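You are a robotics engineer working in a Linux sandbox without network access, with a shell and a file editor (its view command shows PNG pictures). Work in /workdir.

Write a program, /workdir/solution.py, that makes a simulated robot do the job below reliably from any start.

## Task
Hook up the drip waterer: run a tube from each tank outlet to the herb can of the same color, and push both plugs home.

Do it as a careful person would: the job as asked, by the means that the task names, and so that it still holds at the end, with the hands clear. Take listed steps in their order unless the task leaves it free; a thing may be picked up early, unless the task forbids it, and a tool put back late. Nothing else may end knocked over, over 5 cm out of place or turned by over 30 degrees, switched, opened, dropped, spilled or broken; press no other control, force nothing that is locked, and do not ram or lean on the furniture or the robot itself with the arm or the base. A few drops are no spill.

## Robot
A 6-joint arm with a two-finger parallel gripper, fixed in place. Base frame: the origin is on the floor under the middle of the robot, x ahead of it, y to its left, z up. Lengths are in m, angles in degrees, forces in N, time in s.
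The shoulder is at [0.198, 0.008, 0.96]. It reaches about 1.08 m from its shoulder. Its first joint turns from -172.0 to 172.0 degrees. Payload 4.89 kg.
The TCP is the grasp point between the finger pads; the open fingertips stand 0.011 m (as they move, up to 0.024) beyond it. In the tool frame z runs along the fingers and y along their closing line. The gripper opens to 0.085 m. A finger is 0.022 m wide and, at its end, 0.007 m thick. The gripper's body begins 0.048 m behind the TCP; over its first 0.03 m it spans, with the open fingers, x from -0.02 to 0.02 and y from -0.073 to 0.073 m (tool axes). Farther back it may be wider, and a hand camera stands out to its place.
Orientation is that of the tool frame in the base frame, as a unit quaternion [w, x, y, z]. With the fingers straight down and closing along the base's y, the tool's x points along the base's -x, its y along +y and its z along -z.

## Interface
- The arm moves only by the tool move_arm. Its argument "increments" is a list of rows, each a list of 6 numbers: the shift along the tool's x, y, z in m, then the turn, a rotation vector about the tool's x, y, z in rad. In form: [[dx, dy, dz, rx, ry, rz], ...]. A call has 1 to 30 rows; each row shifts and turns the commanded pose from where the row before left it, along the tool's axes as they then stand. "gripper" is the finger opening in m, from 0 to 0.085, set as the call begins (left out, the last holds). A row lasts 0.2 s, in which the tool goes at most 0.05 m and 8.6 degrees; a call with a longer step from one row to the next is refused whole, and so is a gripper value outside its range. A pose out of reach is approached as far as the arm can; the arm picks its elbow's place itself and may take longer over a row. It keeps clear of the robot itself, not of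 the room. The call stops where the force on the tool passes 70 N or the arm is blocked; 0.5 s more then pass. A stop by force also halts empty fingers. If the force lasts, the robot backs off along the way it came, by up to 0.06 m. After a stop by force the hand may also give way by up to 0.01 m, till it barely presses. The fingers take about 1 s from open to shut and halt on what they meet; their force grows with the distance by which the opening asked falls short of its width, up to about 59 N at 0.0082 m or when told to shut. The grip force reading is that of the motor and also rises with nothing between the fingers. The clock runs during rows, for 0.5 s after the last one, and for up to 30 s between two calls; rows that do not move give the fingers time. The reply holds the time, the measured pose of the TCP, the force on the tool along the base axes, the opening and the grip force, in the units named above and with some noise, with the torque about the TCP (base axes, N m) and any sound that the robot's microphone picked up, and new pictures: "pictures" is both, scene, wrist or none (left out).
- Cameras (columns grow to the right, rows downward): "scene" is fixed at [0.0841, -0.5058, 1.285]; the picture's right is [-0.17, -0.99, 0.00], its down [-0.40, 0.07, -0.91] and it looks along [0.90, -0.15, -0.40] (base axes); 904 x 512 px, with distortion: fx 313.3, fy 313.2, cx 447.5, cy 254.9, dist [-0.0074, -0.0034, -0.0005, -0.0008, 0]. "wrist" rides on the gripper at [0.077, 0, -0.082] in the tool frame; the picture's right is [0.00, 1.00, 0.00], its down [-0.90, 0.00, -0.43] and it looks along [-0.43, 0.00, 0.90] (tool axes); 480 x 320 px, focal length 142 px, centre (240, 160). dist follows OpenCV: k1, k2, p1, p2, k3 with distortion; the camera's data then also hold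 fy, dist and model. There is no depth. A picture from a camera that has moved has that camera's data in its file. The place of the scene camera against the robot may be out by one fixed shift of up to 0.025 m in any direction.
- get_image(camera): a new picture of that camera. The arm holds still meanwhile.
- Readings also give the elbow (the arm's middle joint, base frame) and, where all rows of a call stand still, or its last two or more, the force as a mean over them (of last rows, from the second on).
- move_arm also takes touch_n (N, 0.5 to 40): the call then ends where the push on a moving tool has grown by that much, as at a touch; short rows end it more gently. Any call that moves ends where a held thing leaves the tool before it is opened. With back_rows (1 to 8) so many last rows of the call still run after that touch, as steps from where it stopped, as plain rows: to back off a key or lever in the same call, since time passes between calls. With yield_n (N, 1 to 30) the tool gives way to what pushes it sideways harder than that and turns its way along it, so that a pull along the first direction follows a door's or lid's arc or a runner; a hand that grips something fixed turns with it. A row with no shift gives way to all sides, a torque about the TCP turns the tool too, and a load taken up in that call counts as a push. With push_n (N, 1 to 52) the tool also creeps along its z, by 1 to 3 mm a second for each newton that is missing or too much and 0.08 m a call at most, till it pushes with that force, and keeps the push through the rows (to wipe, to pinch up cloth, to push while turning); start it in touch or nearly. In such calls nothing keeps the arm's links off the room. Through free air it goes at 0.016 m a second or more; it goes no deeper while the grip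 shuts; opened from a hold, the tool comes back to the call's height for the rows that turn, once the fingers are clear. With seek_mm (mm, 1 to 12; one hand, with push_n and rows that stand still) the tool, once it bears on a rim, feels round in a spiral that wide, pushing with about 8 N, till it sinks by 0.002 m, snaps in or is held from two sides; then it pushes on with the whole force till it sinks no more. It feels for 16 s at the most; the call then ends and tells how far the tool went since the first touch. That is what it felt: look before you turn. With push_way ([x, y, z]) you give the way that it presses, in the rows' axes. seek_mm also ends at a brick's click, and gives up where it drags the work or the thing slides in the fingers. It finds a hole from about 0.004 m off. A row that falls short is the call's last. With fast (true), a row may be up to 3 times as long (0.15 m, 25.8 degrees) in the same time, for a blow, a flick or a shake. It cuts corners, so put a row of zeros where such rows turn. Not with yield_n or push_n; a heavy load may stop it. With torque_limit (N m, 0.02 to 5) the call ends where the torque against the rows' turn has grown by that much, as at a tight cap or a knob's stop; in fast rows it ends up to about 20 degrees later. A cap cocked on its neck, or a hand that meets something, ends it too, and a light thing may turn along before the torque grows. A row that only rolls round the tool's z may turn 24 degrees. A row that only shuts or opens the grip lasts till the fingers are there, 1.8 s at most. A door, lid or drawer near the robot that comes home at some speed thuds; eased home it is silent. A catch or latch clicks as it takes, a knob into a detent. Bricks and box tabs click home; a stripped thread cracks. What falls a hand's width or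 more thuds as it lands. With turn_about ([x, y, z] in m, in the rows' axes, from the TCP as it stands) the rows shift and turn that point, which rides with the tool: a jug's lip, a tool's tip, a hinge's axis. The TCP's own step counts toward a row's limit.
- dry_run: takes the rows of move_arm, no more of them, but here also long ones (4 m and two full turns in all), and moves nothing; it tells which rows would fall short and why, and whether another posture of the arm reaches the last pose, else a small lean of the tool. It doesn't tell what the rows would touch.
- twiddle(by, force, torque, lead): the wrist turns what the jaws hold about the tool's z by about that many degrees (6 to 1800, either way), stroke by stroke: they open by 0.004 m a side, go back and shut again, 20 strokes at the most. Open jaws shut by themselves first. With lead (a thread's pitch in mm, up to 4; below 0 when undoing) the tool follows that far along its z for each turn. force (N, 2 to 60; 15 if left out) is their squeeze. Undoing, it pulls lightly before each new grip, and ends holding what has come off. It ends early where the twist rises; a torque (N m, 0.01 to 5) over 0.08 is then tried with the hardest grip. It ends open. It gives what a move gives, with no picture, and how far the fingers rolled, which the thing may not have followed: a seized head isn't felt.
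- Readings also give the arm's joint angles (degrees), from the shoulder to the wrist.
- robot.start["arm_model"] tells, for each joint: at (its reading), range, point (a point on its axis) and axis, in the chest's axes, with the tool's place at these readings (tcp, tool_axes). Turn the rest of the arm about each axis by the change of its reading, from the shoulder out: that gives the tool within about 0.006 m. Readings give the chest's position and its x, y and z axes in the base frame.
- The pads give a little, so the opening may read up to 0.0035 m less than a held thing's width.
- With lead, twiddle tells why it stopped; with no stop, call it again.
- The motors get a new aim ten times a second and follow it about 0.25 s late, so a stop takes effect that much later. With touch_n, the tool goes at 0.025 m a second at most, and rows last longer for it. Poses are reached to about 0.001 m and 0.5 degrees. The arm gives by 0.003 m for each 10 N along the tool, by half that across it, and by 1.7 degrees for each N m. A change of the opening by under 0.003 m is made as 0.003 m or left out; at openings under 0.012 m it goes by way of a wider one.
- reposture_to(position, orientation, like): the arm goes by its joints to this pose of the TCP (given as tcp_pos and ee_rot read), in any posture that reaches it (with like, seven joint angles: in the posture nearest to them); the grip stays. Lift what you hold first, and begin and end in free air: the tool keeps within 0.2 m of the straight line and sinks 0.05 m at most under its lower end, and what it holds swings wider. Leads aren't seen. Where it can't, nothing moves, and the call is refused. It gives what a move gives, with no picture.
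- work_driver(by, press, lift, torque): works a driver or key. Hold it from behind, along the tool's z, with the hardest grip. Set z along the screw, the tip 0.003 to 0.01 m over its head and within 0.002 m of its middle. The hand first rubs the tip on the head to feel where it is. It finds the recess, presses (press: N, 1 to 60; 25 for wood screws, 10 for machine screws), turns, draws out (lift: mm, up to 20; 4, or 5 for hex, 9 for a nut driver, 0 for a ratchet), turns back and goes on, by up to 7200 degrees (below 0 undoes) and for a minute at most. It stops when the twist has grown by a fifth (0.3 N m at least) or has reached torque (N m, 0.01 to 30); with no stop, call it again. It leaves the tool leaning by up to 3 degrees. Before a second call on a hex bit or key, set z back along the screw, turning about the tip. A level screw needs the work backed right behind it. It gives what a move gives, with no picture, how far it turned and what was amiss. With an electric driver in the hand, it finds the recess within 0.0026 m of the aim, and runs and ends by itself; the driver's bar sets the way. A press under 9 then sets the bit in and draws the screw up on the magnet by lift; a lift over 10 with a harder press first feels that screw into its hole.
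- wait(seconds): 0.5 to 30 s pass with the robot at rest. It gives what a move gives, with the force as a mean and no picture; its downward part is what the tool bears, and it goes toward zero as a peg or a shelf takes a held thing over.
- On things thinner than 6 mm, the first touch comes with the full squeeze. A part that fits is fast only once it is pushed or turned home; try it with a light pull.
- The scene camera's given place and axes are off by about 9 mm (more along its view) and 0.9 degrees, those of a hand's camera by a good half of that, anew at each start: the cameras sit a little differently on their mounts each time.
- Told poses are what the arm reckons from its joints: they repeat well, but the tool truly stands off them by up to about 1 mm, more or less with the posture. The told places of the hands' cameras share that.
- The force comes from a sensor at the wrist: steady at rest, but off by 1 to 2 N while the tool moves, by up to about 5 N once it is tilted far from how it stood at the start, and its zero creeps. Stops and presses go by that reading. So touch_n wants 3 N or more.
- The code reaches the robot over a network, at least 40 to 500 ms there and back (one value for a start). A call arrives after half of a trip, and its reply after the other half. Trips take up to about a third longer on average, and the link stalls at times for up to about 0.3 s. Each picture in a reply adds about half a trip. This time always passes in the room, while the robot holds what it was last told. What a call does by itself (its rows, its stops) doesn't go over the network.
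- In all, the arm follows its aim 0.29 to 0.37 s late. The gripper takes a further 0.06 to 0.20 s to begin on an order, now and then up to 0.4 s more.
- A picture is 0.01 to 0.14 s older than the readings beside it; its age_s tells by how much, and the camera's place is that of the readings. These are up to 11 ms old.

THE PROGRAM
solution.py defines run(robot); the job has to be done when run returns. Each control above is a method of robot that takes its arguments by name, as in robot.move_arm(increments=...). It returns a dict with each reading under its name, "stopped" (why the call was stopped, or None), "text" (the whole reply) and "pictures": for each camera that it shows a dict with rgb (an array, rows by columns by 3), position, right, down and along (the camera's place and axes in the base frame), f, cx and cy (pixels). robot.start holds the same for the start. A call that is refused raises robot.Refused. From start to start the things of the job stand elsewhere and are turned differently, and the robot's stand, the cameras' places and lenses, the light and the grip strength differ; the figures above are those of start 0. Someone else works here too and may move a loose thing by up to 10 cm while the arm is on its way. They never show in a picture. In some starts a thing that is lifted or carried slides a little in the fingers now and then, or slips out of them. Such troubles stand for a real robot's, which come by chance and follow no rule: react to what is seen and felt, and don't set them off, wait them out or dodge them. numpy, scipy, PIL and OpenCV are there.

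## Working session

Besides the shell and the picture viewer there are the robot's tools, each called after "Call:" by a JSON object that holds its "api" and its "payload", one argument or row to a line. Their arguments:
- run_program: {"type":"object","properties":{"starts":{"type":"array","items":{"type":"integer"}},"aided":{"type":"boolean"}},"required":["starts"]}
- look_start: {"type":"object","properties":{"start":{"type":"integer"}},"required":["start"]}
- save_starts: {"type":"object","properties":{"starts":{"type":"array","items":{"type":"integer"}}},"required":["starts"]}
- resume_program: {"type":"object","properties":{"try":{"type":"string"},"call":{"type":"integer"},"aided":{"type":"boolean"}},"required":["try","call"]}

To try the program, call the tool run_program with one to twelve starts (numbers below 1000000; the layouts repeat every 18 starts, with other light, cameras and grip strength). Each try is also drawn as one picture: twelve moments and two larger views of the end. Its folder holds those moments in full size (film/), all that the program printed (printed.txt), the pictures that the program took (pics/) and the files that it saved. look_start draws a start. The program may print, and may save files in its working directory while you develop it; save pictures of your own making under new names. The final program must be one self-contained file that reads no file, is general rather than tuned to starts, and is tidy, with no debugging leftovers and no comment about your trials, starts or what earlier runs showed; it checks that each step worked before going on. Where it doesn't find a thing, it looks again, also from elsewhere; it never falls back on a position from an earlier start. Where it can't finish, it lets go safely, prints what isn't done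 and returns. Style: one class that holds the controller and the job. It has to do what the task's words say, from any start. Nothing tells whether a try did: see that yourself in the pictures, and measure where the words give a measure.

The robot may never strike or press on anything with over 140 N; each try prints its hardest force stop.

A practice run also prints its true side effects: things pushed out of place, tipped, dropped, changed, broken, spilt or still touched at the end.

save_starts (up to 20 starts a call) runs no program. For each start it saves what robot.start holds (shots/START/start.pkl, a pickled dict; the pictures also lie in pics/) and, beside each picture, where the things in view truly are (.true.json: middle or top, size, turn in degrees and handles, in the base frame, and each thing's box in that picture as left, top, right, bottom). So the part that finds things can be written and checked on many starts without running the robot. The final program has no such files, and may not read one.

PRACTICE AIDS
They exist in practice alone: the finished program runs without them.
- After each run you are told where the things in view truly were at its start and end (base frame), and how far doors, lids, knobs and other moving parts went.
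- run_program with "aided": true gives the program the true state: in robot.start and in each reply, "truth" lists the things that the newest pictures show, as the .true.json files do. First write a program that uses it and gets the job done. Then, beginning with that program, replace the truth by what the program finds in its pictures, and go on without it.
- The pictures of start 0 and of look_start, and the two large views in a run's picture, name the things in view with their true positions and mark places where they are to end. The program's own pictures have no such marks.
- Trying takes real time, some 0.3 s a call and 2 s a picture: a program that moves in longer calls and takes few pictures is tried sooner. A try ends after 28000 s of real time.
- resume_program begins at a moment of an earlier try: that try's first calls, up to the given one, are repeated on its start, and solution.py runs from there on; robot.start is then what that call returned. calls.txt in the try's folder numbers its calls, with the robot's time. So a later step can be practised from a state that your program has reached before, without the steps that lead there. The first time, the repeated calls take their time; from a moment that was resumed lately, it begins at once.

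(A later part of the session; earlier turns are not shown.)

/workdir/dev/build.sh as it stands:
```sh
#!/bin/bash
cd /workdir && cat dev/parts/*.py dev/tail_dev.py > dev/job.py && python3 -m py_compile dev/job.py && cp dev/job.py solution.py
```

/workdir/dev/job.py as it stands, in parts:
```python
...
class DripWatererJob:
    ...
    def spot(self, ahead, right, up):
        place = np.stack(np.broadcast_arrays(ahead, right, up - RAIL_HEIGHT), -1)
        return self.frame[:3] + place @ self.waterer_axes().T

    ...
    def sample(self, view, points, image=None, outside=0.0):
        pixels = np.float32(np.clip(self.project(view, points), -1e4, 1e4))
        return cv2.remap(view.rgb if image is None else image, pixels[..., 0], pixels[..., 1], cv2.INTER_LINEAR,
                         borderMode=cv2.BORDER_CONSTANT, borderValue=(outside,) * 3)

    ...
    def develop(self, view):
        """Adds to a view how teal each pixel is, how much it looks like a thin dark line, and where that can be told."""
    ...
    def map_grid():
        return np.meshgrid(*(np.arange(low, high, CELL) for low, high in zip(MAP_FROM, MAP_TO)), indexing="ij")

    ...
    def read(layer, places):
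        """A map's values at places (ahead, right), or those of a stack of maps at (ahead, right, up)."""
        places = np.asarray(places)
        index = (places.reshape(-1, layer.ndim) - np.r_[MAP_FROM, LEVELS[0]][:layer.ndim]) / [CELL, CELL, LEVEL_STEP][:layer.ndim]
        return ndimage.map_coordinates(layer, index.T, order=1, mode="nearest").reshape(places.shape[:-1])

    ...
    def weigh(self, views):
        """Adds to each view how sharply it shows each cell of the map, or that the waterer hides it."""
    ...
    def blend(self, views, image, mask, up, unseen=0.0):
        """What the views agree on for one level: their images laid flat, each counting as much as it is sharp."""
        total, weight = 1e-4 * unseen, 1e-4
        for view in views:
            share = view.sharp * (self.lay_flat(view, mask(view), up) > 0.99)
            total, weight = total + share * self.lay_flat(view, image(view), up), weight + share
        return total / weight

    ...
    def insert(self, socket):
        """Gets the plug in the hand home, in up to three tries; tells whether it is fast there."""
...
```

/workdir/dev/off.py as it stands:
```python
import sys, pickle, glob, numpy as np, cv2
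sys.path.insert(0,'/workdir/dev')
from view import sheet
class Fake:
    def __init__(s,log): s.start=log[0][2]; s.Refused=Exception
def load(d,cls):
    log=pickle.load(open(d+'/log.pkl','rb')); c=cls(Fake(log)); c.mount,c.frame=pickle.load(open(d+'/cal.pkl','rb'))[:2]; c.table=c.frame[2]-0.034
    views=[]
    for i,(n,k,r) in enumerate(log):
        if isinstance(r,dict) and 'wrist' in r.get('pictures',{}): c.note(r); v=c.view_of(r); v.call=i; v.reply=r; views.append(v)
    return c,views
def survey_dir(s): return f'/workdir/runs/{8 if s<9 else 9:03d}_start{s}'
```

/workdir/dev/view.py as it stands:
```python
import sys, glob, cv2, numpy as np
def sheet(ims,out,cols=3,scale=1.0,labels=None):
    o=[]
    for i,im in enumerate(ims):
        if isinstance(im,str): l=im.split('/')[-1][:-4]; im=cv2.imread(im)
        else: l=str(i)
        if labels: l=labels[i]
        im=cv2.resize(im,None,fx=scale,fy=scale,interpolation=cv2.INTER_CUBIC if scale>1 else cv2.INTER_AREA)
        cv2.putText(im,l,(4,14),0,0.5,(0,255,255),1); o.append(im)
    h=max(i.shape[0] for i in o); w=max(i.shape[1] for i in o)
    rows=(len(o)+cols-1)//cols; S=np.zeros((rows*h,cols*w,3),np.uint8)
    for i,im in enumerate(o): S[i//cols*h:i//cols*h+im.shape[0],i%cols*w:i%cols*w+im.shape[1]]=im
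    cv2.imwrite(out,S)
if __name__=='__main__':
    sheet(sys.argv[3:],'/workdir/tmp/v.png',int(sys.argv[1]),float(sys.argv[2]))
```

```bash
cd /workdir && cat dev/parts/60_act.py
```

```text
    # Handling plugs and tubes

    def back_out(self, line):
        """Backs the hand out level from among the arcs, to behind this line; tells whether none of them held it back."""
        snags = self.snags_at(self.pose)
        way = snags[:, AHEAD].max() - line
        if way < 0.001 or snags[:, HEIGHT].min() > ARC_TOP or not self.hooked_up():
            return True
        return not self.travel(self.changed(self.pose, ahead=self.pose[AHEAD] - way), step=0.01, touch_n=7)["stopped"]

    def unhook(self, attempt):
        """Feels where a tube holds the hand back. A finger steps over it; a knuckle turns its way and dips under it."""
        force, moment = self.force, self.moment
        self.travel(self.changed(self.pose, ahead=self.pose[AHEAD] + 0.015), step=0.01, rest=5, touch_n=12)
        misfit = np.linalg.norm(np.cross(SNAGS @ self.axes.T, force - self.force) - (moment - self.moment), axis=1)
        snag = np.argsort(misfit)[int(attempt % 4 == 3)]
        side = np.sign(SNAGS[snag, 1])
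        self.say("UNHOOK", attempt, side, misfit)
        if not side:
            self.travel(self.changed(self.pose, up=self.pose[HEIGHT] + 0.025), step=0.01, touch_n=12)
            return
        turn = np.clip(self.pose[TURN] + self.wrap(side * rad(75) - self.pose[TURN]), *self.turn_range(self.pose))
        ahead = min(self.snags_at(self.pose)[snag, AHEAD] - 0.04, -0.075)
        turned = self.changed(self.pose, ahead=ahead, turn=turn, tilt=0, roll=0)
        low = self.changed(turned, up=0.025, roll=-side * rad(20) * (attempt > 0 and ahead < -0.11))
        self.travel(self.within_reach(turned), self.within_reach(low), step=0.01, gripper=0.008, touch_n=8)

    def to_aisle(self, up=None):
        """Brings the hand out to the aisle, free of any tube that is in its way, and then to this height."""
        attempt = 0
        while not self.back_out(AISLE - 0.015):
            if attempt == 10:
                raise RuntimeError("a tube is caught on the hand")
            self.unhook(attempt)
            attempt += 1
        back = self.changed(self.pose, ahead=min(self.pose[AHEAD], AISLE))
        self.travel(back, self.changed(back, up=up or back[HEIGHT]))

    def hover_over(self, pose, opening):
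        over = self.changed(pose, up=pose[HEIGHT] + HOVER)
        gate = self.within_reach(self.changed(over, ahead=min(over[AHEAD], AISLE)))
        if self.travel(self.changed(gate, up=max(self.pose[HEIGHT], gate[HEIGHT])), gripper=opening)["stopped"]:
            return None
        reply = self.travel(gate, over, rest=3, pictures="wrist")
        if reply["stopped"]:
            return None
        view = self.develop(self.view_after(reply))
        self.weigh([view])
        return view

    def lower_to(self, pose, short=0.0025):
        """Lowers the hand till it gets there or touches something; tells whether it came near enough."""
        self.travel(self.changed(pose, up=pose[HEIGHT] + 0.018))
        self.travel(pose, step=0.005, touch_n=7, rest=1)
        return self.pose[HEIGHT] < pose[HEIGHT] + short

    def let_go(self, opening):
        self.set_fingers(opening)
        self.travel(self.changed(self.pose, up=self.pose[HEIGHT] + HOVER), step=0.015)

    def holds_plug(self):
        return 0.012 < self.gap < 0.017

    def take_plug(self, grip):
        """Picks the plug up, if it still lies where it was seen."""
        plug, pose = grip.plug, grip.pose
        self.say("pick", plug.at, plug.up, np.degrees(pose[3:]), grip.opening, grip.risk)
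        view = self.hover_over(pose, grip.opening)
        if view and any(np.linalg.norm(p.at - plug.at) < 0.009 + plug.up - PLUG_RADIUS for p in self.find_plugs([view])):
            if self.lower_to(pose, 0.006):
                self.set_fingers(0.0)
                self.say(" gap", self.gap, self.force)
                if self.holds_plug():
                    low = self.pose
                    reply = self.travel(self.changed(low, up=RAIL_HEIGHT + 0.004), step=0.006, touch_n=9, rest=1)
                    if self.holds_plug() and not reply["stopped"] and (not self.depth_in_arcs(self.pose) or self.back_out(-0.11)):
                        return True
                    self.travel(self.changed(low, up=self.pose[HEIGHT]))
                    self.lower_to(low)
            self.let_go(grip.opening)
        self.say("FAILED to take the plug")
        self.setbacks.append(plug.at)
        return False

    def take_tube(self, hold):
        """Closes the fingers on a tube, if it still lies where it was seen."""
        self.say("hold", hold.pose, hold.behind, hold.risk, hold.opening)
        view = self.hover_over(hold.pose, hold.opening)
        stretch = hold.at + self.footprint(0, hold.pose[TURN], 0, 0.006, (-0.006, 0.006))
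        if view and self.sample(view, self.spot(*stretch.T, hold.pose[HEIGHT] - 0.004)[None], view.dark).max() > 0.4:
            if self.lower_to(hold.pose, 0.004):
                self.set_fingers(0.0)
                self.say(" gap", self.gap)
                if 0.002 < self.gap < 0.0075:
                    return True
            self.let_go(hold.opening)
        self.say("FAILED to take the tube")
        self.setbacks.append(hold.at)
        return False

    def carry_to(self, socket):
        """Brings the plug in the hand before the socket, over the loose tubes and round the ones that are hooked up."""
        home = self.socket_pose(socket, self.pose[TILT])
        before = self.changed(home, ahead=home[AHEAD] - STANDOFF)
        crowded = self.under_arcs(self.pose[RIGHT], home[RIGHT])
        back = self.changed(self.pose, ahead=min(self.pose[AHEAD], AISLE + 0.015 if crowded else -0.06))
        if socket < SOCKETS:
            high = 0.085 if abs(home[RIGHT] - back[RIGHT]) > 0.04 else back[HEIGHT]
            way = [back, self.changed(back, up=high), self.changed(home, ahead=back[AHEAD], up=high),
                   self.changed(home, ahead=back[AHEAD], up=back[HEIGHT])]
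        else:
            can = next(self.seat(can) for can, outlet in self.outlet_of.items() if outlet == socket)
            right = can[RIGHT] + np.clip(back[RIGHT] - can[RIGHT], -0.07, 0.07)
            way = [back, self.changed(home, ahead=-0.11, right=right, up=0.12, roll=0),
                   self.changed(home, ahead=-0.06, right=right, up=0.19, roll=0),
                   self.changed(home, ahead=0.03, up=0.195), self.changed(before, up=0.18)]
        reply = self.travel(*map(self.within_reach, way), before, step=0.025, rest=1)
        return not reply["stopped"] and self.holds_plug()

    def line_up(self, socket):
        """Looks how the plug sits in the fingers; gives the pose in which it would be home, or None."""
        home = self.socket_pose(socket, self.pose[TILT])
        if home is None:
            return None
        before = self.changed(home, ahead=home[AHEAD] - STANDOFF)
        view = self.view_after(self.travel(before, rest=2, pictures="wrist"))
        seen = self.measure_plug(view, before[:3], rad(np.arange(-40, 41, 2)))
        self.say(" before", socket, self.gap, seen.score, np.degrees(seen.pitch), seen.offset * 1e3)
        if not self.holds_plug() or seen.score < 0.55:
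            return None
        if abs(seen.pitch) < rad(7) and abs(seen.offset) < 0.003:
            return home
        along = np.clip(seen.offset, -0.002, 0.002) * seen.way[AHEAD]
        shift = np.array([along, 0, (seen.offset - along * seen.way[AHEAD]) / seen.way[HEIGHT]])
        pos, axes = self.tool_at(home)
        in_hand = (self.spot(*(home[:3] + shift)) - pos) @ axes
        home = self.socket_pose(socket, home[TILT] - seen.pitch * (abs(seen.pitch) > rad(5)))
        if home is None or not rad(-5) < home[TILT] < rad(50):
            return None
        pos, axes = self.tool_at(home)
        home[:3] += self.seat(socket) - self.local(pos + axes @ in_hand)
        self.say(" corrected", home[:3] - self.seat(socket), np.degrees(home[TILT]))
        return home if self.clearance(self.changed(home, ahead=home[AHEAD] - 0.002), 0.015, socket) > 0 else None

    def push_in(self, socket, idle, hardest):
        """Pushes ahead, a little harder each time, till the plug snaps in or the fingers near the face; then eases off.

        Tells whether it snapped."""
        snaps = self.snaps
        for _ in range(12):
            load = self.load_since(idle)
            depth = self.pose[AHEAD] - self.seat(socket)[AHEAD] + (self.pos - self.tool_at(self.pose)[0]) @ self.heading(self.frame[3])
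            self.say("  push", -load[AHEAD], depth * 1e3, load, "snap" if self.snaps > snaps else None, self.gap)
            if self.snaps > snaps or -load[AHEAD] > hardest or depth > 0.0035:
                break
            if self.nudge([0.004, *np.clip(load[1:] * GIVE, -0.002, 0.002)], rows=2, rest=2)["stopped"]:
                break
        self.ease(idle)
        self.say("  pushed", "snap" if self.snaps > snaps else None)
        return self.snaps > snaps

    def resists_tug(self, idle):
        self.nudge([-0.003, 0, 0], rows=2, rest=2)
        resists = self.load_since(idle)[AHEAD] > 3
        self.say("  tug", self.load_since(idle))
        self.nudge([0.003, 0, 0], rows=2, rest=2)
        return resists

    def press_home(self, socket, home, retry):
        """Feels for the hole with the plug in the hand and pushes it in; tells whether it snapped.

        A plug that sticks halfway is left in the hole for a moment, to be gripped anew and straight."""
        if self.travel(self.changed(home, ahead=home[AHEAD] - 0.015), step=0.005, rest=2, touch_n=7)["stopped"]:
            return False
        idle, snaps = self.force, self.snaps
        reply = self.run_rows([STILL] * 10, push_n=10, push_way=(self.axes.T @ self.heading(self.frame[3])).tolist(), seek_mm=6)
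        self.ease(idle, keep=8)
        self.say("  seek", str(reply["stopped"])[18:60], (self.pose - home)[:3] * 1e3, reply.get("the tool went since the first touch"))
        if self.snaps > snaps or self.push_in(socket, idle, 42):
            return True
        deep = self.holds_plug() and self.pose[AHEAD] > home[AHEAD] - 0.0055
        if not deep or not (retry or "sank" in (reply["stopped"] or "") or self.resists_tug(idle)):
            return False
        self.set_fingers(0.022)
        self.travel(self.changed(self.socket_pose(socket, home[TILT]), ahead=self.seat(socket)[AHEAD] - 0.006), step=0.004, rest=1)
        self.set_fingers(0.0)
        self.say("  regrip", self.gap)
        return self.snaps > snaps or (self.holds_plug() and self.push_in(socket, idle, 52))

    def pull_out(self, way):
        """Draws the hand straight back from a socket; tells whether the plug came along, and opens if it did not."""
        pops = self.pops
        reply = self.nudge([-way, 0, 0], rows=round(way / 0.0025), rest=2)
        self.say("  pull", self.gap, reply.get("heard"), reply["stopped"])
        if reply["stopped"] or not self.holds_plug():
            self.let_go(0.028)
            return False
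        self.pops = pops
        return True

    def insert(self, socket):
        """Gets the plug in the hand home, in up to three tries; tells whether it is fast there."""
        for retry in range(3):
            home = self.line_up(socket)
            if home is None:
                return False
            if self.press_home(socket, home, retry):
                return True
            if not self.pull_out(STANDOFF):
                self.say("LEFT in the socket?")
                if not self.take_seated_plug(socket, 0.004):
                    return False
                if self.push_in(socket, self.force, 52) or not self.pull_out(STANDOFF):
                    return True
        return False

    def plug_in(self, grip):
        """Takes a plug off the table and pushes it home. If that fails it is laid back on the table."""
        if not self.take_plug(grip):
            return False
        if self.carry_to(grip.socket) and self.insert(grip.socket):
            self.filled.add(grip.socket)
            self.let_go(0.025)
            return True
        self.say("FAILED to plug in", grip.socket, self.gap)
        self.lay_down(grip.pose)
        return False

    def lay_down(self, pose):
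        """Takes what is left in the hand away from the waterer and lays it on the table."""
        if self.pose[HEIGHT] > 0.1:
            self.travel(self.changed(self.pose, up=max(self.pose[HEIGHT], 0.195)))
        if self.shut and self.gap > 0.002:
            back = self.changed(self.pose, ahead=min(self.pose[AHEAD], -0.06 if self.pose[HEIGHT] < 0.1 else -0.11))
            pose = self.changed(pose, up=PLUG_RADIUS + 0.001, tilt=self.pose[TILT])
            over = self.changed(pose, up=RAIL_HEIGHT + 0.004)
            self.travel(back, self.within_reach(self.changed(over, ahead=min(over[AHEAD], back[AHEAD]))), over)
            self.lower_to(pose)
            self.let_go(0.026)

    def take_seated_plug(self, socket, out=0.0):
        """Closes the fingers on the plug in a socket, which stands out by this much; tells whether they hold it."""
        home = next((pose for tilt in (18, 24, 30, 35) if (pose := self.socket_pose(socket, rad(tilt))) is not None), None)
        if home is None:
            return False
        self.to_aisle(home[HEIGHT] + HOVER)
        pose = self.changed(home, ahead=home[AHEAD] - out)
        if self.hover_over(pose, 0.028) and self.lower_to(pose):
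            self.set_fingers(0.0)
            self.say(" seated gap", self.gap)
            if self.holds_plug():
                self.run_rows([STILL] * 2)
                return True
        self.let_go(0.028)
        return False

    def press_again(self, socket, out):
        """Pushes on a plug that may have come loose in its socket; tells whether it snapped in anew."""
        self.say("PRESS again", socket, out)
        if not self.take_seated_plug(socket, np.clip(out, 0.002, 0.008)):
            return False
        snapped = self.push_in(socket, self.force, 45)
        self.let_go(0.025)
        return snapped

    def unplug(self, socket):
        """Pulls the plug out of a socket; tells whether it is in the hand."""
        self.say("unplug", socket)
        if not self.take_seated_plug(socket) or not self.pull_out(0.035):
            return False
        self.filled.discard(socket)
        self.last_can = None
        if socket < SOCKETS:
            self.back_out(-0.11)
        else:
            self.travel(self.changed(self.pose, up=self.pose[HEIGHT] + HOVER), step=0.01, touch_n=7)
        return True

    def draw_aside(self, scene, plug, side):
        """Moves a plug that the fingers can't get at to a free place, by its tube. Of crossed legs, the upper is lifted over."""
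        crossed = plug.over_partner != 0 and plug.partner is not scene.seated
        if crossed and (plug.over_partner < 0) != (self.in_vain % 3 == 2):
            plug = plug.partner
        hold = self.plan_hold(scene, plug, 0.075 if crossed else 0.015)
        if hold.risk > 14:
            return False
        swing = self.plan_swing(scene, hold, side)
        self.say("drag", plug.over_partner or "", plug.at, np.degrees(plug.turn), swing.slide, np.degrees(swing.angle), swing.cost)
        if not self.take_tube(hold):
            return False
        way = np.array(swing.way)
        way[:, HEIGHT] += 0.65 * hold.behind * crossed
        if self.clearance(np.r_[plug.at, plug.up, plug.turn, 0, 0], 0.02) < 0.004:
            way[:2, HEIGHT] = self.pose[HEIGHT] + 0.004
        self.travel(*way, step=0.006, touch_n=7)
        self.lower_to(self.changed(self.pose, up=PLUG_RADIUS + 0.001))
        self.let_go(hold.opening)
        return True

    def lift_off(self, scene, hold):
        """Lifts a tube by its bend till both legs hang clear of the tube beneath, and lays it down away from that."""
        landing = self.plan_landing(scene, hold)
        self.say("LIFT", hold.plug.at, hold.behind, hold.risk, "to", getattr(landing, "touch", None), landing.cost)
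        if landing.cost > 12 or not self.take_tube(hold):
            return False
        low, touch = self.pose, landing.touch
        forward = np.clip(-0.14 - low[AHEAD], 0, 0.09) * self.unit(low[TURN])
        up = [np.r_[low[:2] + share * forward, height, low[TURN], lean * touch[TILT], 0]
              for share, height, lean in ((0.2, 0.07, 0.6), (0.6, 0.14, 1), (1, 0.19, 1), (1, 0.28, 1))]
        across = self.unit(low[TURN] + np.pi / 2)
        free_leg = np.sign((hold.plug.partner.course[round(hold.behind / STRIDE) - 8, :2] - hold.at) @ across)
        along, aside = self.unit(touch[TURN]), free_leg * self.unit(touch[TURN] + np.pi / 2)
        down = [np.r_[touch[:2] - back * along + side * aside, height, touch[TURN], lean * touch[TILT], 0]
                for back, side, height, lean in ((0, 0.02, 0.27, 1), (0, 0.02, 0.205, 1), (0.005, -0.025, 0.18, 1), (0.03, -0.025, 0.13, 0.9),
                                                 (0.07, -0.02, 0.08, 0.6), (0.10, -0.02, 0.035, 0.27), (0.115, -0.02, 0.025, 0))]
        if not self.travel(*map(self.within_reach, up + down[:1]), step=0.012, rest=6)["stopped"]:
            if not self.travel(*map(self.within_reach, down[1:]), step=0.012)["stopped"]:
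                self.lower_to(self.changed(self.pose, up=0.011))
        self.let_go(hold.opening)
        self.travel(self.changed(self.pose, tilt=0))
        return True

    def pull_free(self, flipped, tubes):
        """Pulls the tube in the hand up and back till it hangs free, then draws it down along the aisle, plug first."""
        begin, end = self.plan_lane(tubes)
        self.say("lane", begin, end)
        start = self.changed(self.pose, tilt=0, roll=0)
        for sway in (0, 0.05, -0.05):
            way = [self.changed(start, ahead=ahead, right=np.clip(start[RIGHT] + sway, -0.25, 0.25), up=up)
                   for ahead, up in ((-0.17, 0.11), (-0.21, 0.25), (-0.23, 0.47)) if up > self.pose[HEIGHT] - 0.03]
            if not self.travel(*map(self.within_reach, way), step=0.008, touch_n=4)["stopped"] or self.gap < 0.002:
                break
            self.travel(self.changed(self.pose, up=self.pose[HEIGHT] - 0.04))
        else:
            self.travel(self.changed(self.pose, ahead=-0.13, up=0.06))
            self.lower_to(self.changed(self.pose, up=PLUG_RADIUS + 0.001))
            self.let_go(0.026)
            return
        turn = np.sign(end - begin) * (-np.pi / 2 if flipped else np.pi / 2)
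        down = [self.within_reach(np.array([AISLE - 0.01, begin + share * (end - begin), up, turn, 0, 0]))
                for share, up in ((0, 0.42), (0, 0.35), (0.3, 0.31), (0.6, 0.24), (0.85, 0.14), (1, 0.04))]
        if self.gap > 0.002 and not self.travel(down[0], step=0.015, rest=10, pictures="wrist")["stopped"]:
            if not self.travel(*down[1:], step=0.012)["stopped"]:
                self.lower_to(self.changed(self.pose, up=PLUG_RADIUS + 0.001))
        self.let_go(0.026)
```

```bash
cd /workdir && cat dev/parts/70_job.py dev/tail_dev.py; cat tmp/pulls.py; cat tmp/e_pull.py
```

```text
    # The job

    def free_side(self, right):
        done = [self.seat(socket)[RIGHT] for socket in self.filled if socket < SOCKETS]
        return 1 if right > np.mean(done or [0]) else -1

    def start_tube(self, scene):
        """Takes one step toward getting the next tube's first plug into a can's socket."""
        astray = [plug for plug in scene.loose if plug.partner is None or plug.course[:, HEIGHT].max() > 0.03]
        starts = self.plan_starts(scene)
        if starts and not astray and self.in_vain % 5 == 4:
            astray = min(starts, key=lambda start: start.wish).plug.tube.ends
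        pull = self.plan_pull(scene, astray)
        if pull.risk < 8 + self.in_vain and self.in_vain % 5 != 3:
            self.say("PULL", pull.plug.at, pull.behind, pull.risk)
            if self.take_tube(pull) if pull.behind else self.take_plug(pull):
                self.pull_free(pull.flipped, [tube for tube in scene.tubes if all(tube is not plug.tube for plug in astray)])
            return
        if not starts:
            return
        best, wished = starts[0], min(starts, key=lambda start: start.wish + 0.1 * min(start.grip.risk, 10))
        if best.grip.risk > 4 + self.in_vain or best.cost > wished.wish + 3 + self.in_vain:
            self.say("wished", wished.plug.at, wished.wish, wished.grip.risk, "best", best.plug.at, best.cost)
            self.draw_aside(scene, wished.plug, 0)
            return
        self.say("START", best.grip.socket, best.cost, "under", len(best.plug.tube.lies_under))
        self.strangers = best.plug.odds
        self.plug_in(best.grip)

    def finish_tube(self, scene, can):
        """Takes one step toward getting the other plug of this can's tube into its tank outlet."""
        own, plug = scene.seated.tube, scene.seated.partner
        self.say("FINISH", can, plug and plug.at, plug and plug.doubt, "under", len(own.lies_under))
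        self.strangers = [(other, 0.6 * odds) for other, odds in scene.seated.odds]
        singles = [other for other in scene.loose if other.partner is None]
        if plug is None and len(singles) == 1 and len(scene.loose) == 2 * SOCKETS - len(self.filled):
            plug = singles[0]
            plug.doubt = 0.0
        if (plug is None and self.in_vain > 0) or self.in_vain > 8:
            if self.unplug(can):
                self.pull_free(False, [tube for tube in scene.tubes if len(tube.ends) == 2 and tube is not own])
            return
        if plug is None:
            return
        lift = self.plan_lift(scene)
        if lift.risk < 9 and self.in_vain < 5 and self.lift_off(scene, lift):
            return
        if lift.risk < 9 and self.in_vain < 3:
            return
        grip = self.plan_grip(scene, plug, self.outlet_of[can])
        if grip.risk > 4 + 0.5 * self.in_vain or plug.doubt > 0.2 + 0.1 * self.in_vain:
            self.say(" risk", grip.risk)
            self.draw_aside(scene, plug, self.free_side(self.seat(can)[RIGHT]))
        elif self.plug_in(grip):
            self.last_can, self.strangers = can, []

    def still_on_table(self, plug):
        """Whether the tube from a plug in a can's socket still has its bend on the table and ends in a loose plug."""
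        middle = plug.course[round(0.14 / STRIDE):round(0.24 / STRIDE)]
        return plug.partner is not None and middle[:, HEIGHT].max() < 0.02 and middle[:, AHEAD].min() < -0.14

    def look_at_seats(self):
        """By how much each plug that should be home stands out of its socket; infinite where none is seen."""
        self.to_aisle(0.23)
        fits = {socket: [] for socket in self.filled}
        for right in (-0.17, -0.085, 0, 0.085, 0.17)[::1 if self.pose[RIGHT] < 0 else -1]:
            pose = self.within_reach(np.array([0.02, right, 0.23, 0, rad(12), 0]))
            view = self.view_after(self.travel(self.changed(pose, ahead=min(self.pose[AHEAD], pose[AHEAD])), pose, rest=2,
                                               gripper=0.085, pictures="wrist"))
            for socket in fits:
                if abs(self.seat(socket)[RIGHT] - right) < 0.12:
                    fits[socket].append(self.measure_plug(view, self.seat(socket), [0.0]))
        self.to_aisle()
        out = {}
        for socket, seen in fits.items():
            best = max(fit.score for fit in seen)
            out[socket] = np.mean([-fit.offset / fit.way[AHEAD] for fit in seen if fit.score > best - 0.06]) if best > 0.5 else np.inf
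        self.say("SEATS", np.array([out[s] for s in sorted(out)]) * 1e3, np.array([max(f.score for f in fits[s]) for s in sorted(out)]))
        return out

    def check_seats(self):
        """Makes sure that the plugs are home, also the one that was heard to come loose; tells whether nothing was amiss."""
        out = self.look_at_seats()
        unexplained, self.pops, fine = self.pops, 0, not self.pops
        for socket in sorted(out, key=out.get, reverse=True)[:3]:
            if out[socket] == np.inf:
                self.filled.discard(socket)
                self.last_can, unexplained, fine = None, unexplained - 1, False
            elif (unexplained > 0 or out[socket] > 0.0045) and self.press_again(socket, out[socket]):
                unexplained, fine = unexplained - 1, False
        return fine and not self.pops

    def take_step(self):
        """Looks at the table and does the next thing: ends the tube that is begun, mends a wrong one, or begins one."""
        for can, outlet in self.outlet_of.items():
            if can in self.filled and outlet not in self.filled:
                return self.finish_tube(self.look_over_table(can), can)
        stray = [outlet for can, outlet in self.outlet_of.items() if outlet in self.filled and can not in self.filled]
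        scene = self.look_over_table(self.last_can)
        if scene.seated and self.still_on_table(scene.seated):
            stray.append(self.outlet_of[self.last_can])
        if not stray:
            self.start_tube(self.read_table(scene.views, None) if scene.seated and scene.seated.partner else scene)
        elif self.unplug(stray[0]):
            self.pull_free(False, [tube for tube in scene.tubes if len(tube.ends) == 2])

    def hook_up_all(self):
        """Tells whether all tubes are hooked up and their plugs were seen to be home."""
        for _ in range(80):
            self.checkpoint()
            before = set(self.filled)
            if len(self.filled) < 2 * SOCKETS and not self.pops:
                self.take_step()
            elif self.check_seats() and len(self.filled) == 2 * SOCKETS:
                return True
            self.in_vain = self.in_vain + 1 if self.filled == before else 0
            if self.in_vain > 14:
                break
        return False

    def work(self):
        if self.frame is None and not self.survey():
            print("Not done: the waterer was not found, so no tube is hooked up.")
            return
        try:
            done = self.hook_up_all()
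            self.to_aisle(0.23)
        except (self.robot.Refused, RuntimeError) as trouble:
            print("Stopped:", trouble)
            done = False
            if self.shut:
                self.lay_down(self.changed(self.pose, ahead=AISLE, roll=0))
        left = [can + 1 for can in range(SOCKETS) if can not in self.hooked_up()]
        print("All tubes are hooked up." if done else f"Not done: no tube at cans {left} from the left." if left
              else "Not done: a plug may not be home.")

    def say(self, *words):
        with np.printoptions(precision=3, suppress=True, linewidth=220):
            words = [round(float(w), 4) if isinstance(w, (float, np.floating)) else w for w in words]
            text = " ".join(str(w) for w in words).replace("np.float64", "").replace("array", "").replace("\n", "")
        print(f"[{len(getattr(self.robot, 'log', [0])) - 1}]", text, file=open("out.txt", "a"))

    def show(self, scene):
        V = scene.views
        w = sum(v.sharp * (self.lay_flat(v, v.open, 0.003) + 1e-3) for v in V) + 1e-9
        im = sum(self.lay_flat(v, v.rgb, 0.003) * (v.sharp * (self.lay_flat(v, v.open, 0.003) + 1e-3))[..., None] for v in V) / w[..., None]
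        im = np.uint8(im[..., ::-1]).copy()
        px = lambda p: np.int32(np.round((np.asarray(p)[..., :2] - MAP_FROM) / CELL * 16))[..., ::-1]
        plugs = ([scene.seated] if scene.seated else []) + scene.loose
        cols = [(0, 255, 0), (255, 0, 0), (0, 255, 255), (255, 0, 255), (255, 255, 0), (0, 128, 255), (255, 255, 255)]
        done = []
        for p in plugs:
            if p.partner is not None and not any(q is p.partner for q in done):
                cv2.polylines(im, [px(p.course)], False, (0, 0, 255) if p is scene.seated else cols[len(done) % 7], 1, cv2.LINE_AA, 4)
                done.append(p)
        for p in scene.loose:
            cv2.line(im, px(p.at), px(p.at + .022 * self.unit(p.turn)), (0, 0, 255) if p.up < 0.008 else (255, 0, 255), 1 if p.partner else 3, cv2.LINE_AA, 4)
        n = len(getattr(self.robot, 'log', [0])) - 1
        scene.picture = im[::-1][25:345, 25:-25].copy()
        if hasattr(self.robot, 'log'):
            cv2.imwrite(f"map_{n:03d}.png", scene.picture)
            self.say("look", len(scene.loose), "costs", np.round([p.cost for p in done]), "doubt", np.round([p.doubt for p in done], 1), "top", np.round([p.course[:, 2].max() for p in done], 3), "under", [(round(t.line[:, 1].mean(), 2), round(o.line[:, 1].mean(), 2)) for t in scene.tubes for o in t.lies_under])

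    def checkpoint(self):
        n = len(self.robot.log) - 1 + getattr(self, 'first_call', 0)
        state = {k: v for k, v in self.__dict__.items() if k not in ('robot', 'first_call')}
        state['strangers'] = [(Rec(at=p.at, turn=p.turn), o) for p, o in self.strangers]
        pickle.dump(state, open(f'state_{n:03d}.pkl', 'wb'))
        if len(self.robot.log) > getattr(self, 'max_calls', 1150): raise LookupError('too many calls')


import pickle, time, traceback


class Logged:
    def __init__(s, robot):
        s.robot = robot; s.start = robot.start; s.Refused = robot.Refused; s.log = [('start', {}, robot.start)]

    def __getattr__(s, name):
        def call(**kw):
            r = getattr(s.robot, name)(**kw); s.log.append((name, kw, r)); return r
        return call


def run(robot):
    L = Logged(robot)
    job = DripWatererJob(L)
    try:
        job.work()
    except Exception:
        job.say(traceback.format_exc().replace("\n", " | ")); print(traceback.format_exc()[-300:])
    finally:
        pickle.dump(L.log, open('log.pkl', 'wb')); pickle.dump((job.mount, job.frame), open('cal.pkl', 'wb'))
import sys; sys.path.insert(0,'dev')
from off import *; from job import *
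import re
np.set_printoptions(precision=3,suppress=True,linewidth=200)
ims=[];tops=[]
for d in sorted(glob.glob(sys.argv[1])):
    log=pickle.load(open(d+'/log.pkl','rb')); j=DripWatererJob(Fake(log)); j.mount,j.frame=pickle.load(open(d+'/cal.pkl','rb'))[:2]
    L=open(d+'/out.txt').read().split('\n'); maps=sorted(int(f[-7:-4]) for f in glob.glob(d+'/map_*.png'))
    for i,l in enumerate(L):
        if 'XPULL' in l:
            nxt=[x for x in L[i+1:i+12]]
            top=[x for x in nxt if ' TOP2 ' in x]; lane=[x for x in nxt if ' lane ' in x]
            if not top: print(d,l,'no top'); continue
            c=int(top[0][1:top[0].index(']')]); pose=np.array([float(x) for x in top[0][top[0].index('[',2)+1:-1].split()])
            out=[]
            for cc in (c,c+1,c+2):
                r=log[cc][2]
                if not r.get('pictures'): continue
                j.note(r); P=[j.local(np.array(t['centre'])) for t in r.get('truth',[]) if t['name']=='tube plug']
                h=j.local(j.pos); yaw=-(np.arctan2(j.axes[1,1],j.axes[0,1])-np.pi/2-j.frame[3])
                B=[p for p in P if 0.04<p[2]<h[2]-0.1 and p[0]<-0.03 and np.linalg.norm((p-h)[:2])<0.25]
                out+=[np.array([(b-h)[:2]@j.unit(yaw),(b-h)[:2]@j.unit(yaw+np.pi/2),(b-h)[2]]) for b in B[:1]]
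            print(d[-2:],c,l[l.index('side'):],lane[0][6:],*out)
            m=[x for x in maps if x>c]
            if m:
                im=cv2.imread(f'{d}/map_{m[0]:03d}.png')[60:]; cv2.putText(im,f'{d[-2:]}@{c}',(3,22),0,.8,(0,0,255),2); ims.append(cv2.resize(im,None,fx=.6,fy=.6))
while len(ims)%4: ims.append(ims[0]*0)
cv2.imwrite('tmp/v.png',np.vstack([np.hstack(ims[i:i+4]) for i in range(0,len(ims),4)]))

def experiment(j):
    j.survey()
    while len(j.hooked_up()) < 5 and len(j.robot.log) < 560:
        j.checkpoint(); before = set(j.filled); j.take_step(); j.in_vain = j.in_vain + 1 if j.filled == before else 0
    orig = j.plan_lane
    def lane(tubes):
        return orig(tubes)
    j.plan_lane = lane
    travel = j.travel
    def spy(*poses, **kw):
        if kw.get('rest') == 10:
            travel(j.pose, rest=8, pictures='wrist'); j.say('TOP', j.pose)
            travel(j.changed(j.pose, ahead=j.pose[AHEAD] + 0.04), rest=8, pictures='wrist'); j.say('TOP2', j.pose)
        return travel(*poses, **kw)
    j.travel = spy
    for k in range(4):
        scene = j.look_over_table()
        plugs = sorted(scene.loose, key=lambda p: p.at[RIGHT])
        pulls = [j.plan_pull(scene, [p]) for p in plugs]
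        pulls = [p for p in pulls if p.risk < 4]
        if not pulls: break
        pull = pulls[(k * 3 + 1) % len(pulls)]
        p = pull.plug
        side = np.sign((j.bend_of(p) - p.at) @ j.unit(p.turn + np.pi / 2) * 0 + (p.partner.at - j.bend_of(p)) @ np.array([-(p.at - j.bend_of(p))[1], (p.at - j.bend_of(p))[0]])) if p.partner else 0
        j.say('XPULL', p.at, np.degrees(p.turn), 'side', side, 'flipped', pull.flipped, pull.behind)
        if j.take_tube(pull) if pull.behind else j.take_plug(pull):
            j.pull_free(pull.flipped, [t for t in scene.tubes if t is not p.tube])
    j.travel = travel; j.last_can = None
    j.work()
```

```bash
cd /workdir && python3 tmp/pulls.py 'runs/030_start*'
```

```text
38 359 side -1.0 flipped False 0.0 lane -0.04 -0.34 [-0.094  0.002 -0.349] [-0.068  0.002 -0.352]
38 417 side 1.0 flipped False 0.034 lane -0.06 0.24 [-0.064  0.011 -0.336] [-0.05   0.015 -0.338]
38 455 side -1.0 flipped False 0.0 lane -0.06 0.24 [-0.084 -0.01  -0.348] [-0.071 -0.019 -0.349]
38 494 side 0 flipped False 0.0 lane -0.04 -0.34 [-0.082 -0.    -0.345] [-0.064  0.027 -0.346]
39 371 side -1.0 flipped False 0.038 lane 0.06 -0.24 [-0.069  0.01  -0.32 ] [-0.046  0.023 -0.321]
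39 427 side 1.0 flipped False 0.0 lane 0.14 -0.16
39 464 side 0 flipped False 0.0 lane 0.14 -0.16
39 502 side 1.0 flipped False 0.0 lane 0.14 -0.16
42 358 side -1.0 flipped False 0.0 lane 0.14 -0.16
42 386 side -1.0 flipped True 0.0 lane 0.14 -0.16
42 418 side -1.0 flipped False 0.0 lane 0.08 0.38
42 446 side 1.0 flipped True 0.0 lane 0.04 -0.26
45 409 side -1.0 flipped False 0.066 lane 0.06 -0.24 [-0.047 -0.007 -0.301] [-0.037 -0.019 -0.3  ]
45 437 side -1.0 flipped False 0.0 lane 0.06 -0.24 [-0.086  0.025 -0.343] [-0.076 -0.01  -0.347]
45 465 side -1.0 flipped False 0.066 lane 0.06 -0.24 [-0.05   0.004 -0.291] [-0.052 -0.02  -0.29 ]
45 493 side -1.0 flipped False 0.0 lane 0.06 -0.24 [-0.084  0.017 -0.349] [-0.067 -0.011 -0.35 ]
47 382 side -1.0 flipped False 0.0 lane 0.08 0.38
47 409 side 1.0 flipped False 0.0 lane 0.08 0.38
47 437 side 1.0 flipped True 0.0 lane 0.08 0.38
47 464 side -1.0 flipped True 0.0 lane -0.04 -0.34
51 382 side 1.0 flipped False 0.046 lane -0.28 0.02 [-0.053 -0.009 -0.314] [-0.045 -0.007 -0.314]
51 408 side 1.0 flipped False 0.066 lane 0.08 0.38 [-0.05   0.003 -0.287] [-0.046 -0.013 -0.287]
51 465 side 0 flipped False 0.0 lane 0.08 0.38 [-0.085  0.004 -0.332] [-0.072  0.003 -0.334]
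51 492 side -1.0 flipped True 0.0 lane -0.2 0.1 [ 0.038 -0.004 -0.342] [ 0.099  0.026 -0.34 ]
```

View /workdir/tmp/v.png

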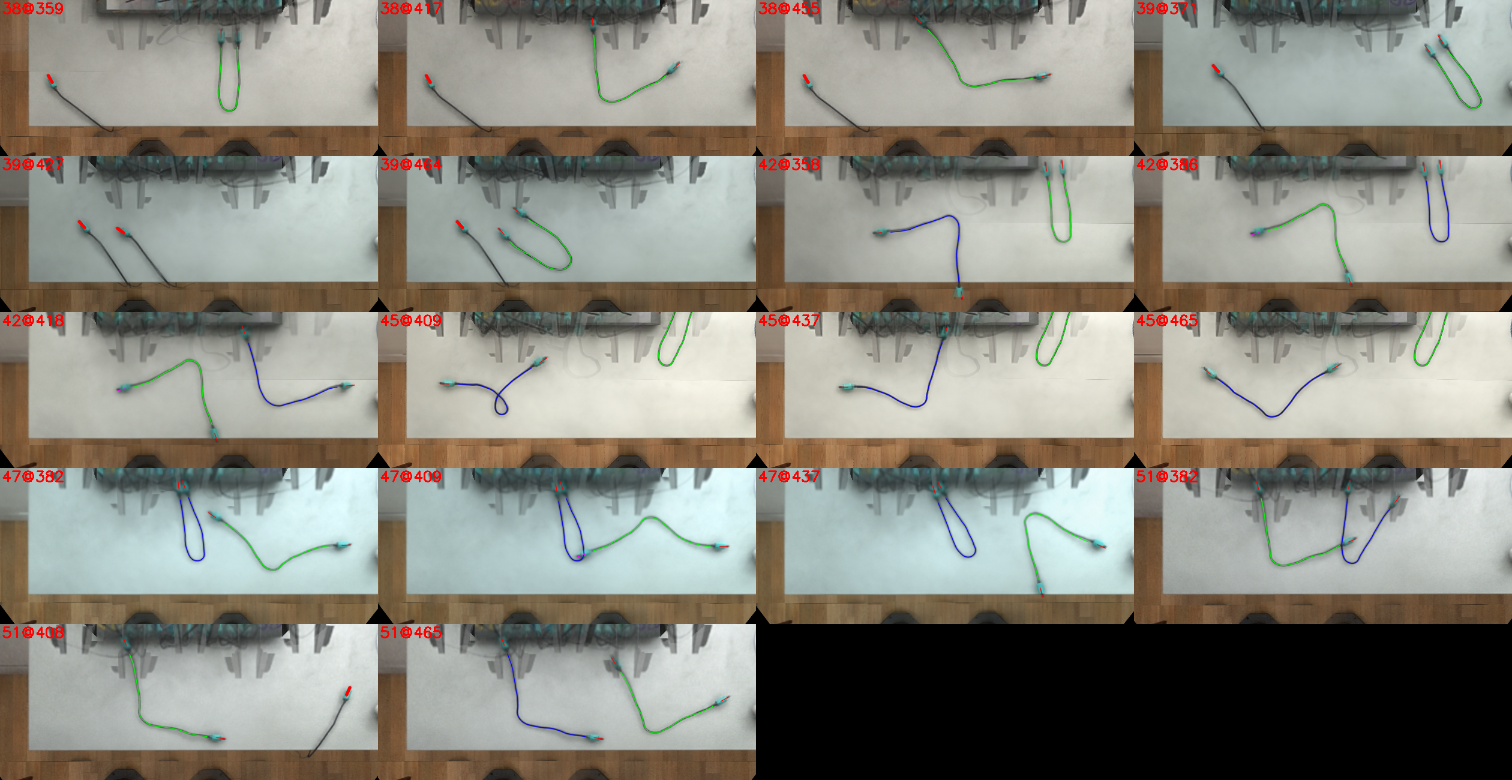

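```bash
cd /workdir && cat dev/exp.sh dev/ev.sh dev/judge.py dev/ed.py
```

```text
#!/bin/bash
# dev/exp.sh expfile: solution.py runs experiment(job) from the start
cd /workdir && dev/build.sh && sed -i 's/^        job.work()$/        experiment(job)/' solution.py && cat >> solution.py <<EOT

def plugs_true(job, reply):
    return [job.local(np.array(t['centre'])) for t in reply.get('truth', []) if t['name'] == 'tube plug']
EOT
cat $1 >> solution.py; python3 -m py_compile solution.py
#!/bin/bash
# short event list of a run dir
grep -E "START|FINISH|LIFT|PULL|wished|corrected|drag|FAILED|STOPPED|risk|Error|fetch|unplug|GIVE|regrip|PRESS|SEATS|UNHOOK|LEFT|tug" $1/out.txt | sed -E 's/[()]//g; s/([0-9]\.[0-9]{2})[0-9]+/\1/g; s/ +/ /g; s/\[ /[/g; s/ \]/]/g; s/([^0-9])0\.([0-9])/\1.\2/g; s/START/S/; s/FINISH/F/; s/ under 0//' | cut -c1-${2:-70} | head -${3:-40} | awk '{printf "%s | ", $0} END {print ""}'
import sys; sys.path.insert(0,'/workdir/dev')
from off import *; from job import *
OUT={0:9,1:7,2:11,3:8,4:13,5:10,6:12}
for d in sys.argv[1:]:
    log=pickle.load(open(d+'/log.pkl','rb')); j=DripWatererJob(Fake(log)); j.mount,j.frame=pickle.load(open(d+'/cal.pkl','rb'))[:2]
    if j.frame is None: print(d,'no frame'); continue
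    seats=np.array([j.seat(k) for k in range(14)]); pairs={}
    for n,k,r in [x for x in log if x[2].get('pictures')]:
        T=r.get('truth',[])
        for i,t in enumerate(T[:-2]):
            if t['name']=='drip tube' and T[i+1]['name']==T[i+2]['name']=='tube plug':
                P=[j.local(np.array(T[i+x]['centre'])) for x in (1,2)]; s=[int(np.argmin(np.linalg.norm(seats-p,axis=1))) for p in P]
                e=[np.linalg.norm(seats[a]-p) for a,p in zip(s,P)]
                if max(e)<0.01: pairs[min(s)]=(max(s),max(e))
    bad=[c for c in pairs if OUT.get(c)!=pairs[c][0] or pairs[c][1]>0.005]
    hard=[(i,r['stopped'][-90:][:0]+r['stopped'].split('limit at ')[1].split(' ')[0]) for i,(n,k,r) in enumerate(log) if 'passed its limit' in str(r.get('stopped'))]
    heard=[(i,r['heard']) for i,(n,k,r) in enumerate(log) if r.get('heard') and r['heard']!='snap']
    left=[i for i,(n,k,r) in enumerate(log) if r.get('stopped') and not any(w in r['stopped'] for w in ('sank','passed its limit','changed by as much'))]
    print(d[5:],'calls',len(log),'pairs seen',len(pairs),'bad',bad,'hard',hard,'heard',heard,'other',[(i,log[i][2]['stopped'][15:55]) for i in left])
P='/workdir/dev/parts/'
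def sub(path, old, new, count=1):
    s=open(P+path).read(); assert s.count(old)>=1, (path, old[:60]); open(P+path,'w').write(s.replace(old,new,count))
def between(path, start, end, new):
    s=open(P+path).read(); i=s.index(start); j=s.index(end,i) if end else len(s); open(P+path,'w').write(s[:i]+new+s[j:])
```

```bash
cd /workdir && cat dev/off.py; cat dev/looks.py | head -40; ls runs | awk -F_ '{print $1}' | uniq -c | tr '\n' ' '; nproc; df -h /workdir | tail -1
```

```text
import sys, pickle, glob, numpy as np, cv2
sys.path.insert(0,'/workdir/dev')
from view import sheet
class Fake:
    def __init__(s,log): s.start=log[0][2]; s.Refused=Exception
def load(d,cls):
    log=pickle.load(open(d+'/log.pkl','rb')); c=cls(Fake(log)); c.mount,c.frame=pickle.load(open(d+'/cal.pkl','rb'))[:2]; c.table=c.frame[2]-0.034
    views=[]
    for i,(n,k,r) in enumerate(log):
        if isinstance(r,dict) and 'wrist' in r.get('pictures',{}): c.note(r); v=c.view_of(r); v.call=i; v.reply=r; views.append(v)
    return c,views
def survey_dir(s): return f'/workdir/runs/{8 if s<9 else 9:03d}_start{s}'
# collects the table looks of runs into tmp/looks/*.pkl
import sys,glob,re,pickle,os; sys.path.insert(0,'/workdir/dev')
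import numpy as np
os.makedirs('/workdir/tmp/looks',exist_ok=True)
for d in sys.argv[1:]:
    log=pickle.load(open(d+'/log.pkl','rb')); cal=pickle.load(open(d+'/cal.pkl','rb'))
    L=open(d+'/out.txt').read().split('\n'); filled=set(); last=None; cur=None; seen=0
    for i,l in enumerate(L):
        m=re.match(r'\[(\d+)\]  before (\d+)',l)
        if m: cur=int(m[2])
        if 'push' in l and 'snap' in l: filled.add(cur)
        m=re.match(r'\[(\d+)\] look',l)
        if not m: continue
        n=int(m[1]); f=re.search(r'FINISH (\d)',L[i+1]); key=(len(filled),)
        seen=seen+1 if key==last else 0; last=key
        if seen>2: continue
        pickle.dump(dict(start=log[0][2],cal=cal,replies=[log[k][2] for k in range(n-3,n+1)],socket=int(f[1]) if f else None,filled=set(filled)),open(f'/workdir/tmp/looks/{os.path.basename(d)}_{n:03d}.pkl','wb'))
      1 002       1 003       2 005       1 006       1 007       9 008       9 009       6 010      12 011       1 012       1 013       1 014       4 015       9 016       1 017       1 018       6 019       1 020       6 021       4 022      12 025       1 026       1 027       1 028      12 029       6 030 2
/dev/vda        252G   14G   68G  17% /
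```

```bash
cd /workdir && dev/build.sh && cat > tmp/edges.py <<'EOF'
import sys; sys.path.insert(0,'dev')
from off import *; from job import *
import re, matplotlib; matplotlib.use('Agg'); import matplotlib.pyplot as plt
fig,ax=plt.subplots(2,1,figsize=(14,8)); ims=[]
for d in sorted(glob.glob('runs/025_*')+glob.glob('runs/029_*')+glob.glob('runs/030_*')):
    j,V=load(d,DripWatererJob)
    L=open(d+'/out.txt').read().split('\n'); n=[int(l[1:l.index(']')]) for l in L if '] look' in l][0]; m=[int(l[1:l.index(']')]) for l in L if '] colours' in l][-1]
    views=[j.develop(v) for v in V if m<v.call<=n]; j.weigh(views)
    for v in views:
        ahead, right = np.meshgrid(np.arange(-0.26, -0.02, 0.01), np.arange(-0.36, 0.37, 0.01))
        seen = j.sample(v, j.spot(ahead, right, 0)).reshape(-1, 3)
        seen = seen[seen.min(1) > max(0.6 * np.percentile(seen.min(1), 98), 20)]
        v.white=(v.rgb/np.float32(np.median(seen,0))).min(-1)
    top=j.blend(views,lambda v:v.white,lambda v:v.open,0.0,unseen=1.0)
    a,r=j.map_grid(); a=a[:,0]; r=r[0]
    ax[0].plot(a,np.percentile(top[:,np.abs(r)<0.25],70,axis=1)); ax[1].plot(r,np.percentile(top[(a>-0.2)&(a<-0.03)],30,axis=0))
    ims.append(cv2.resize(np.uint8(np.clip(top[::-1],0,1.25)*200),None,fx=.4,fy=.4))
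plt.savefig('tmp/v2.png',dpi=70)
cv2.imwrite('tmp/v.png',np.vstack([np.hstack(ims[i:i+5]) for i in range(0,10,5)]))
EOF
python3 tmp/edges.py 2>&1 | tail -5
```

```text
Traceback (most recent call last):
  File "/workdir/tmp/edges.py", line 3, in <module>
    import re, matplotlib; matplotlib.use('Agg'); import matplotlib.pyplot as plt
    ^^^^^^^^^^^^^^^^^^^^^
ModuleNotFoundError: No module named 'matplotlib'
```

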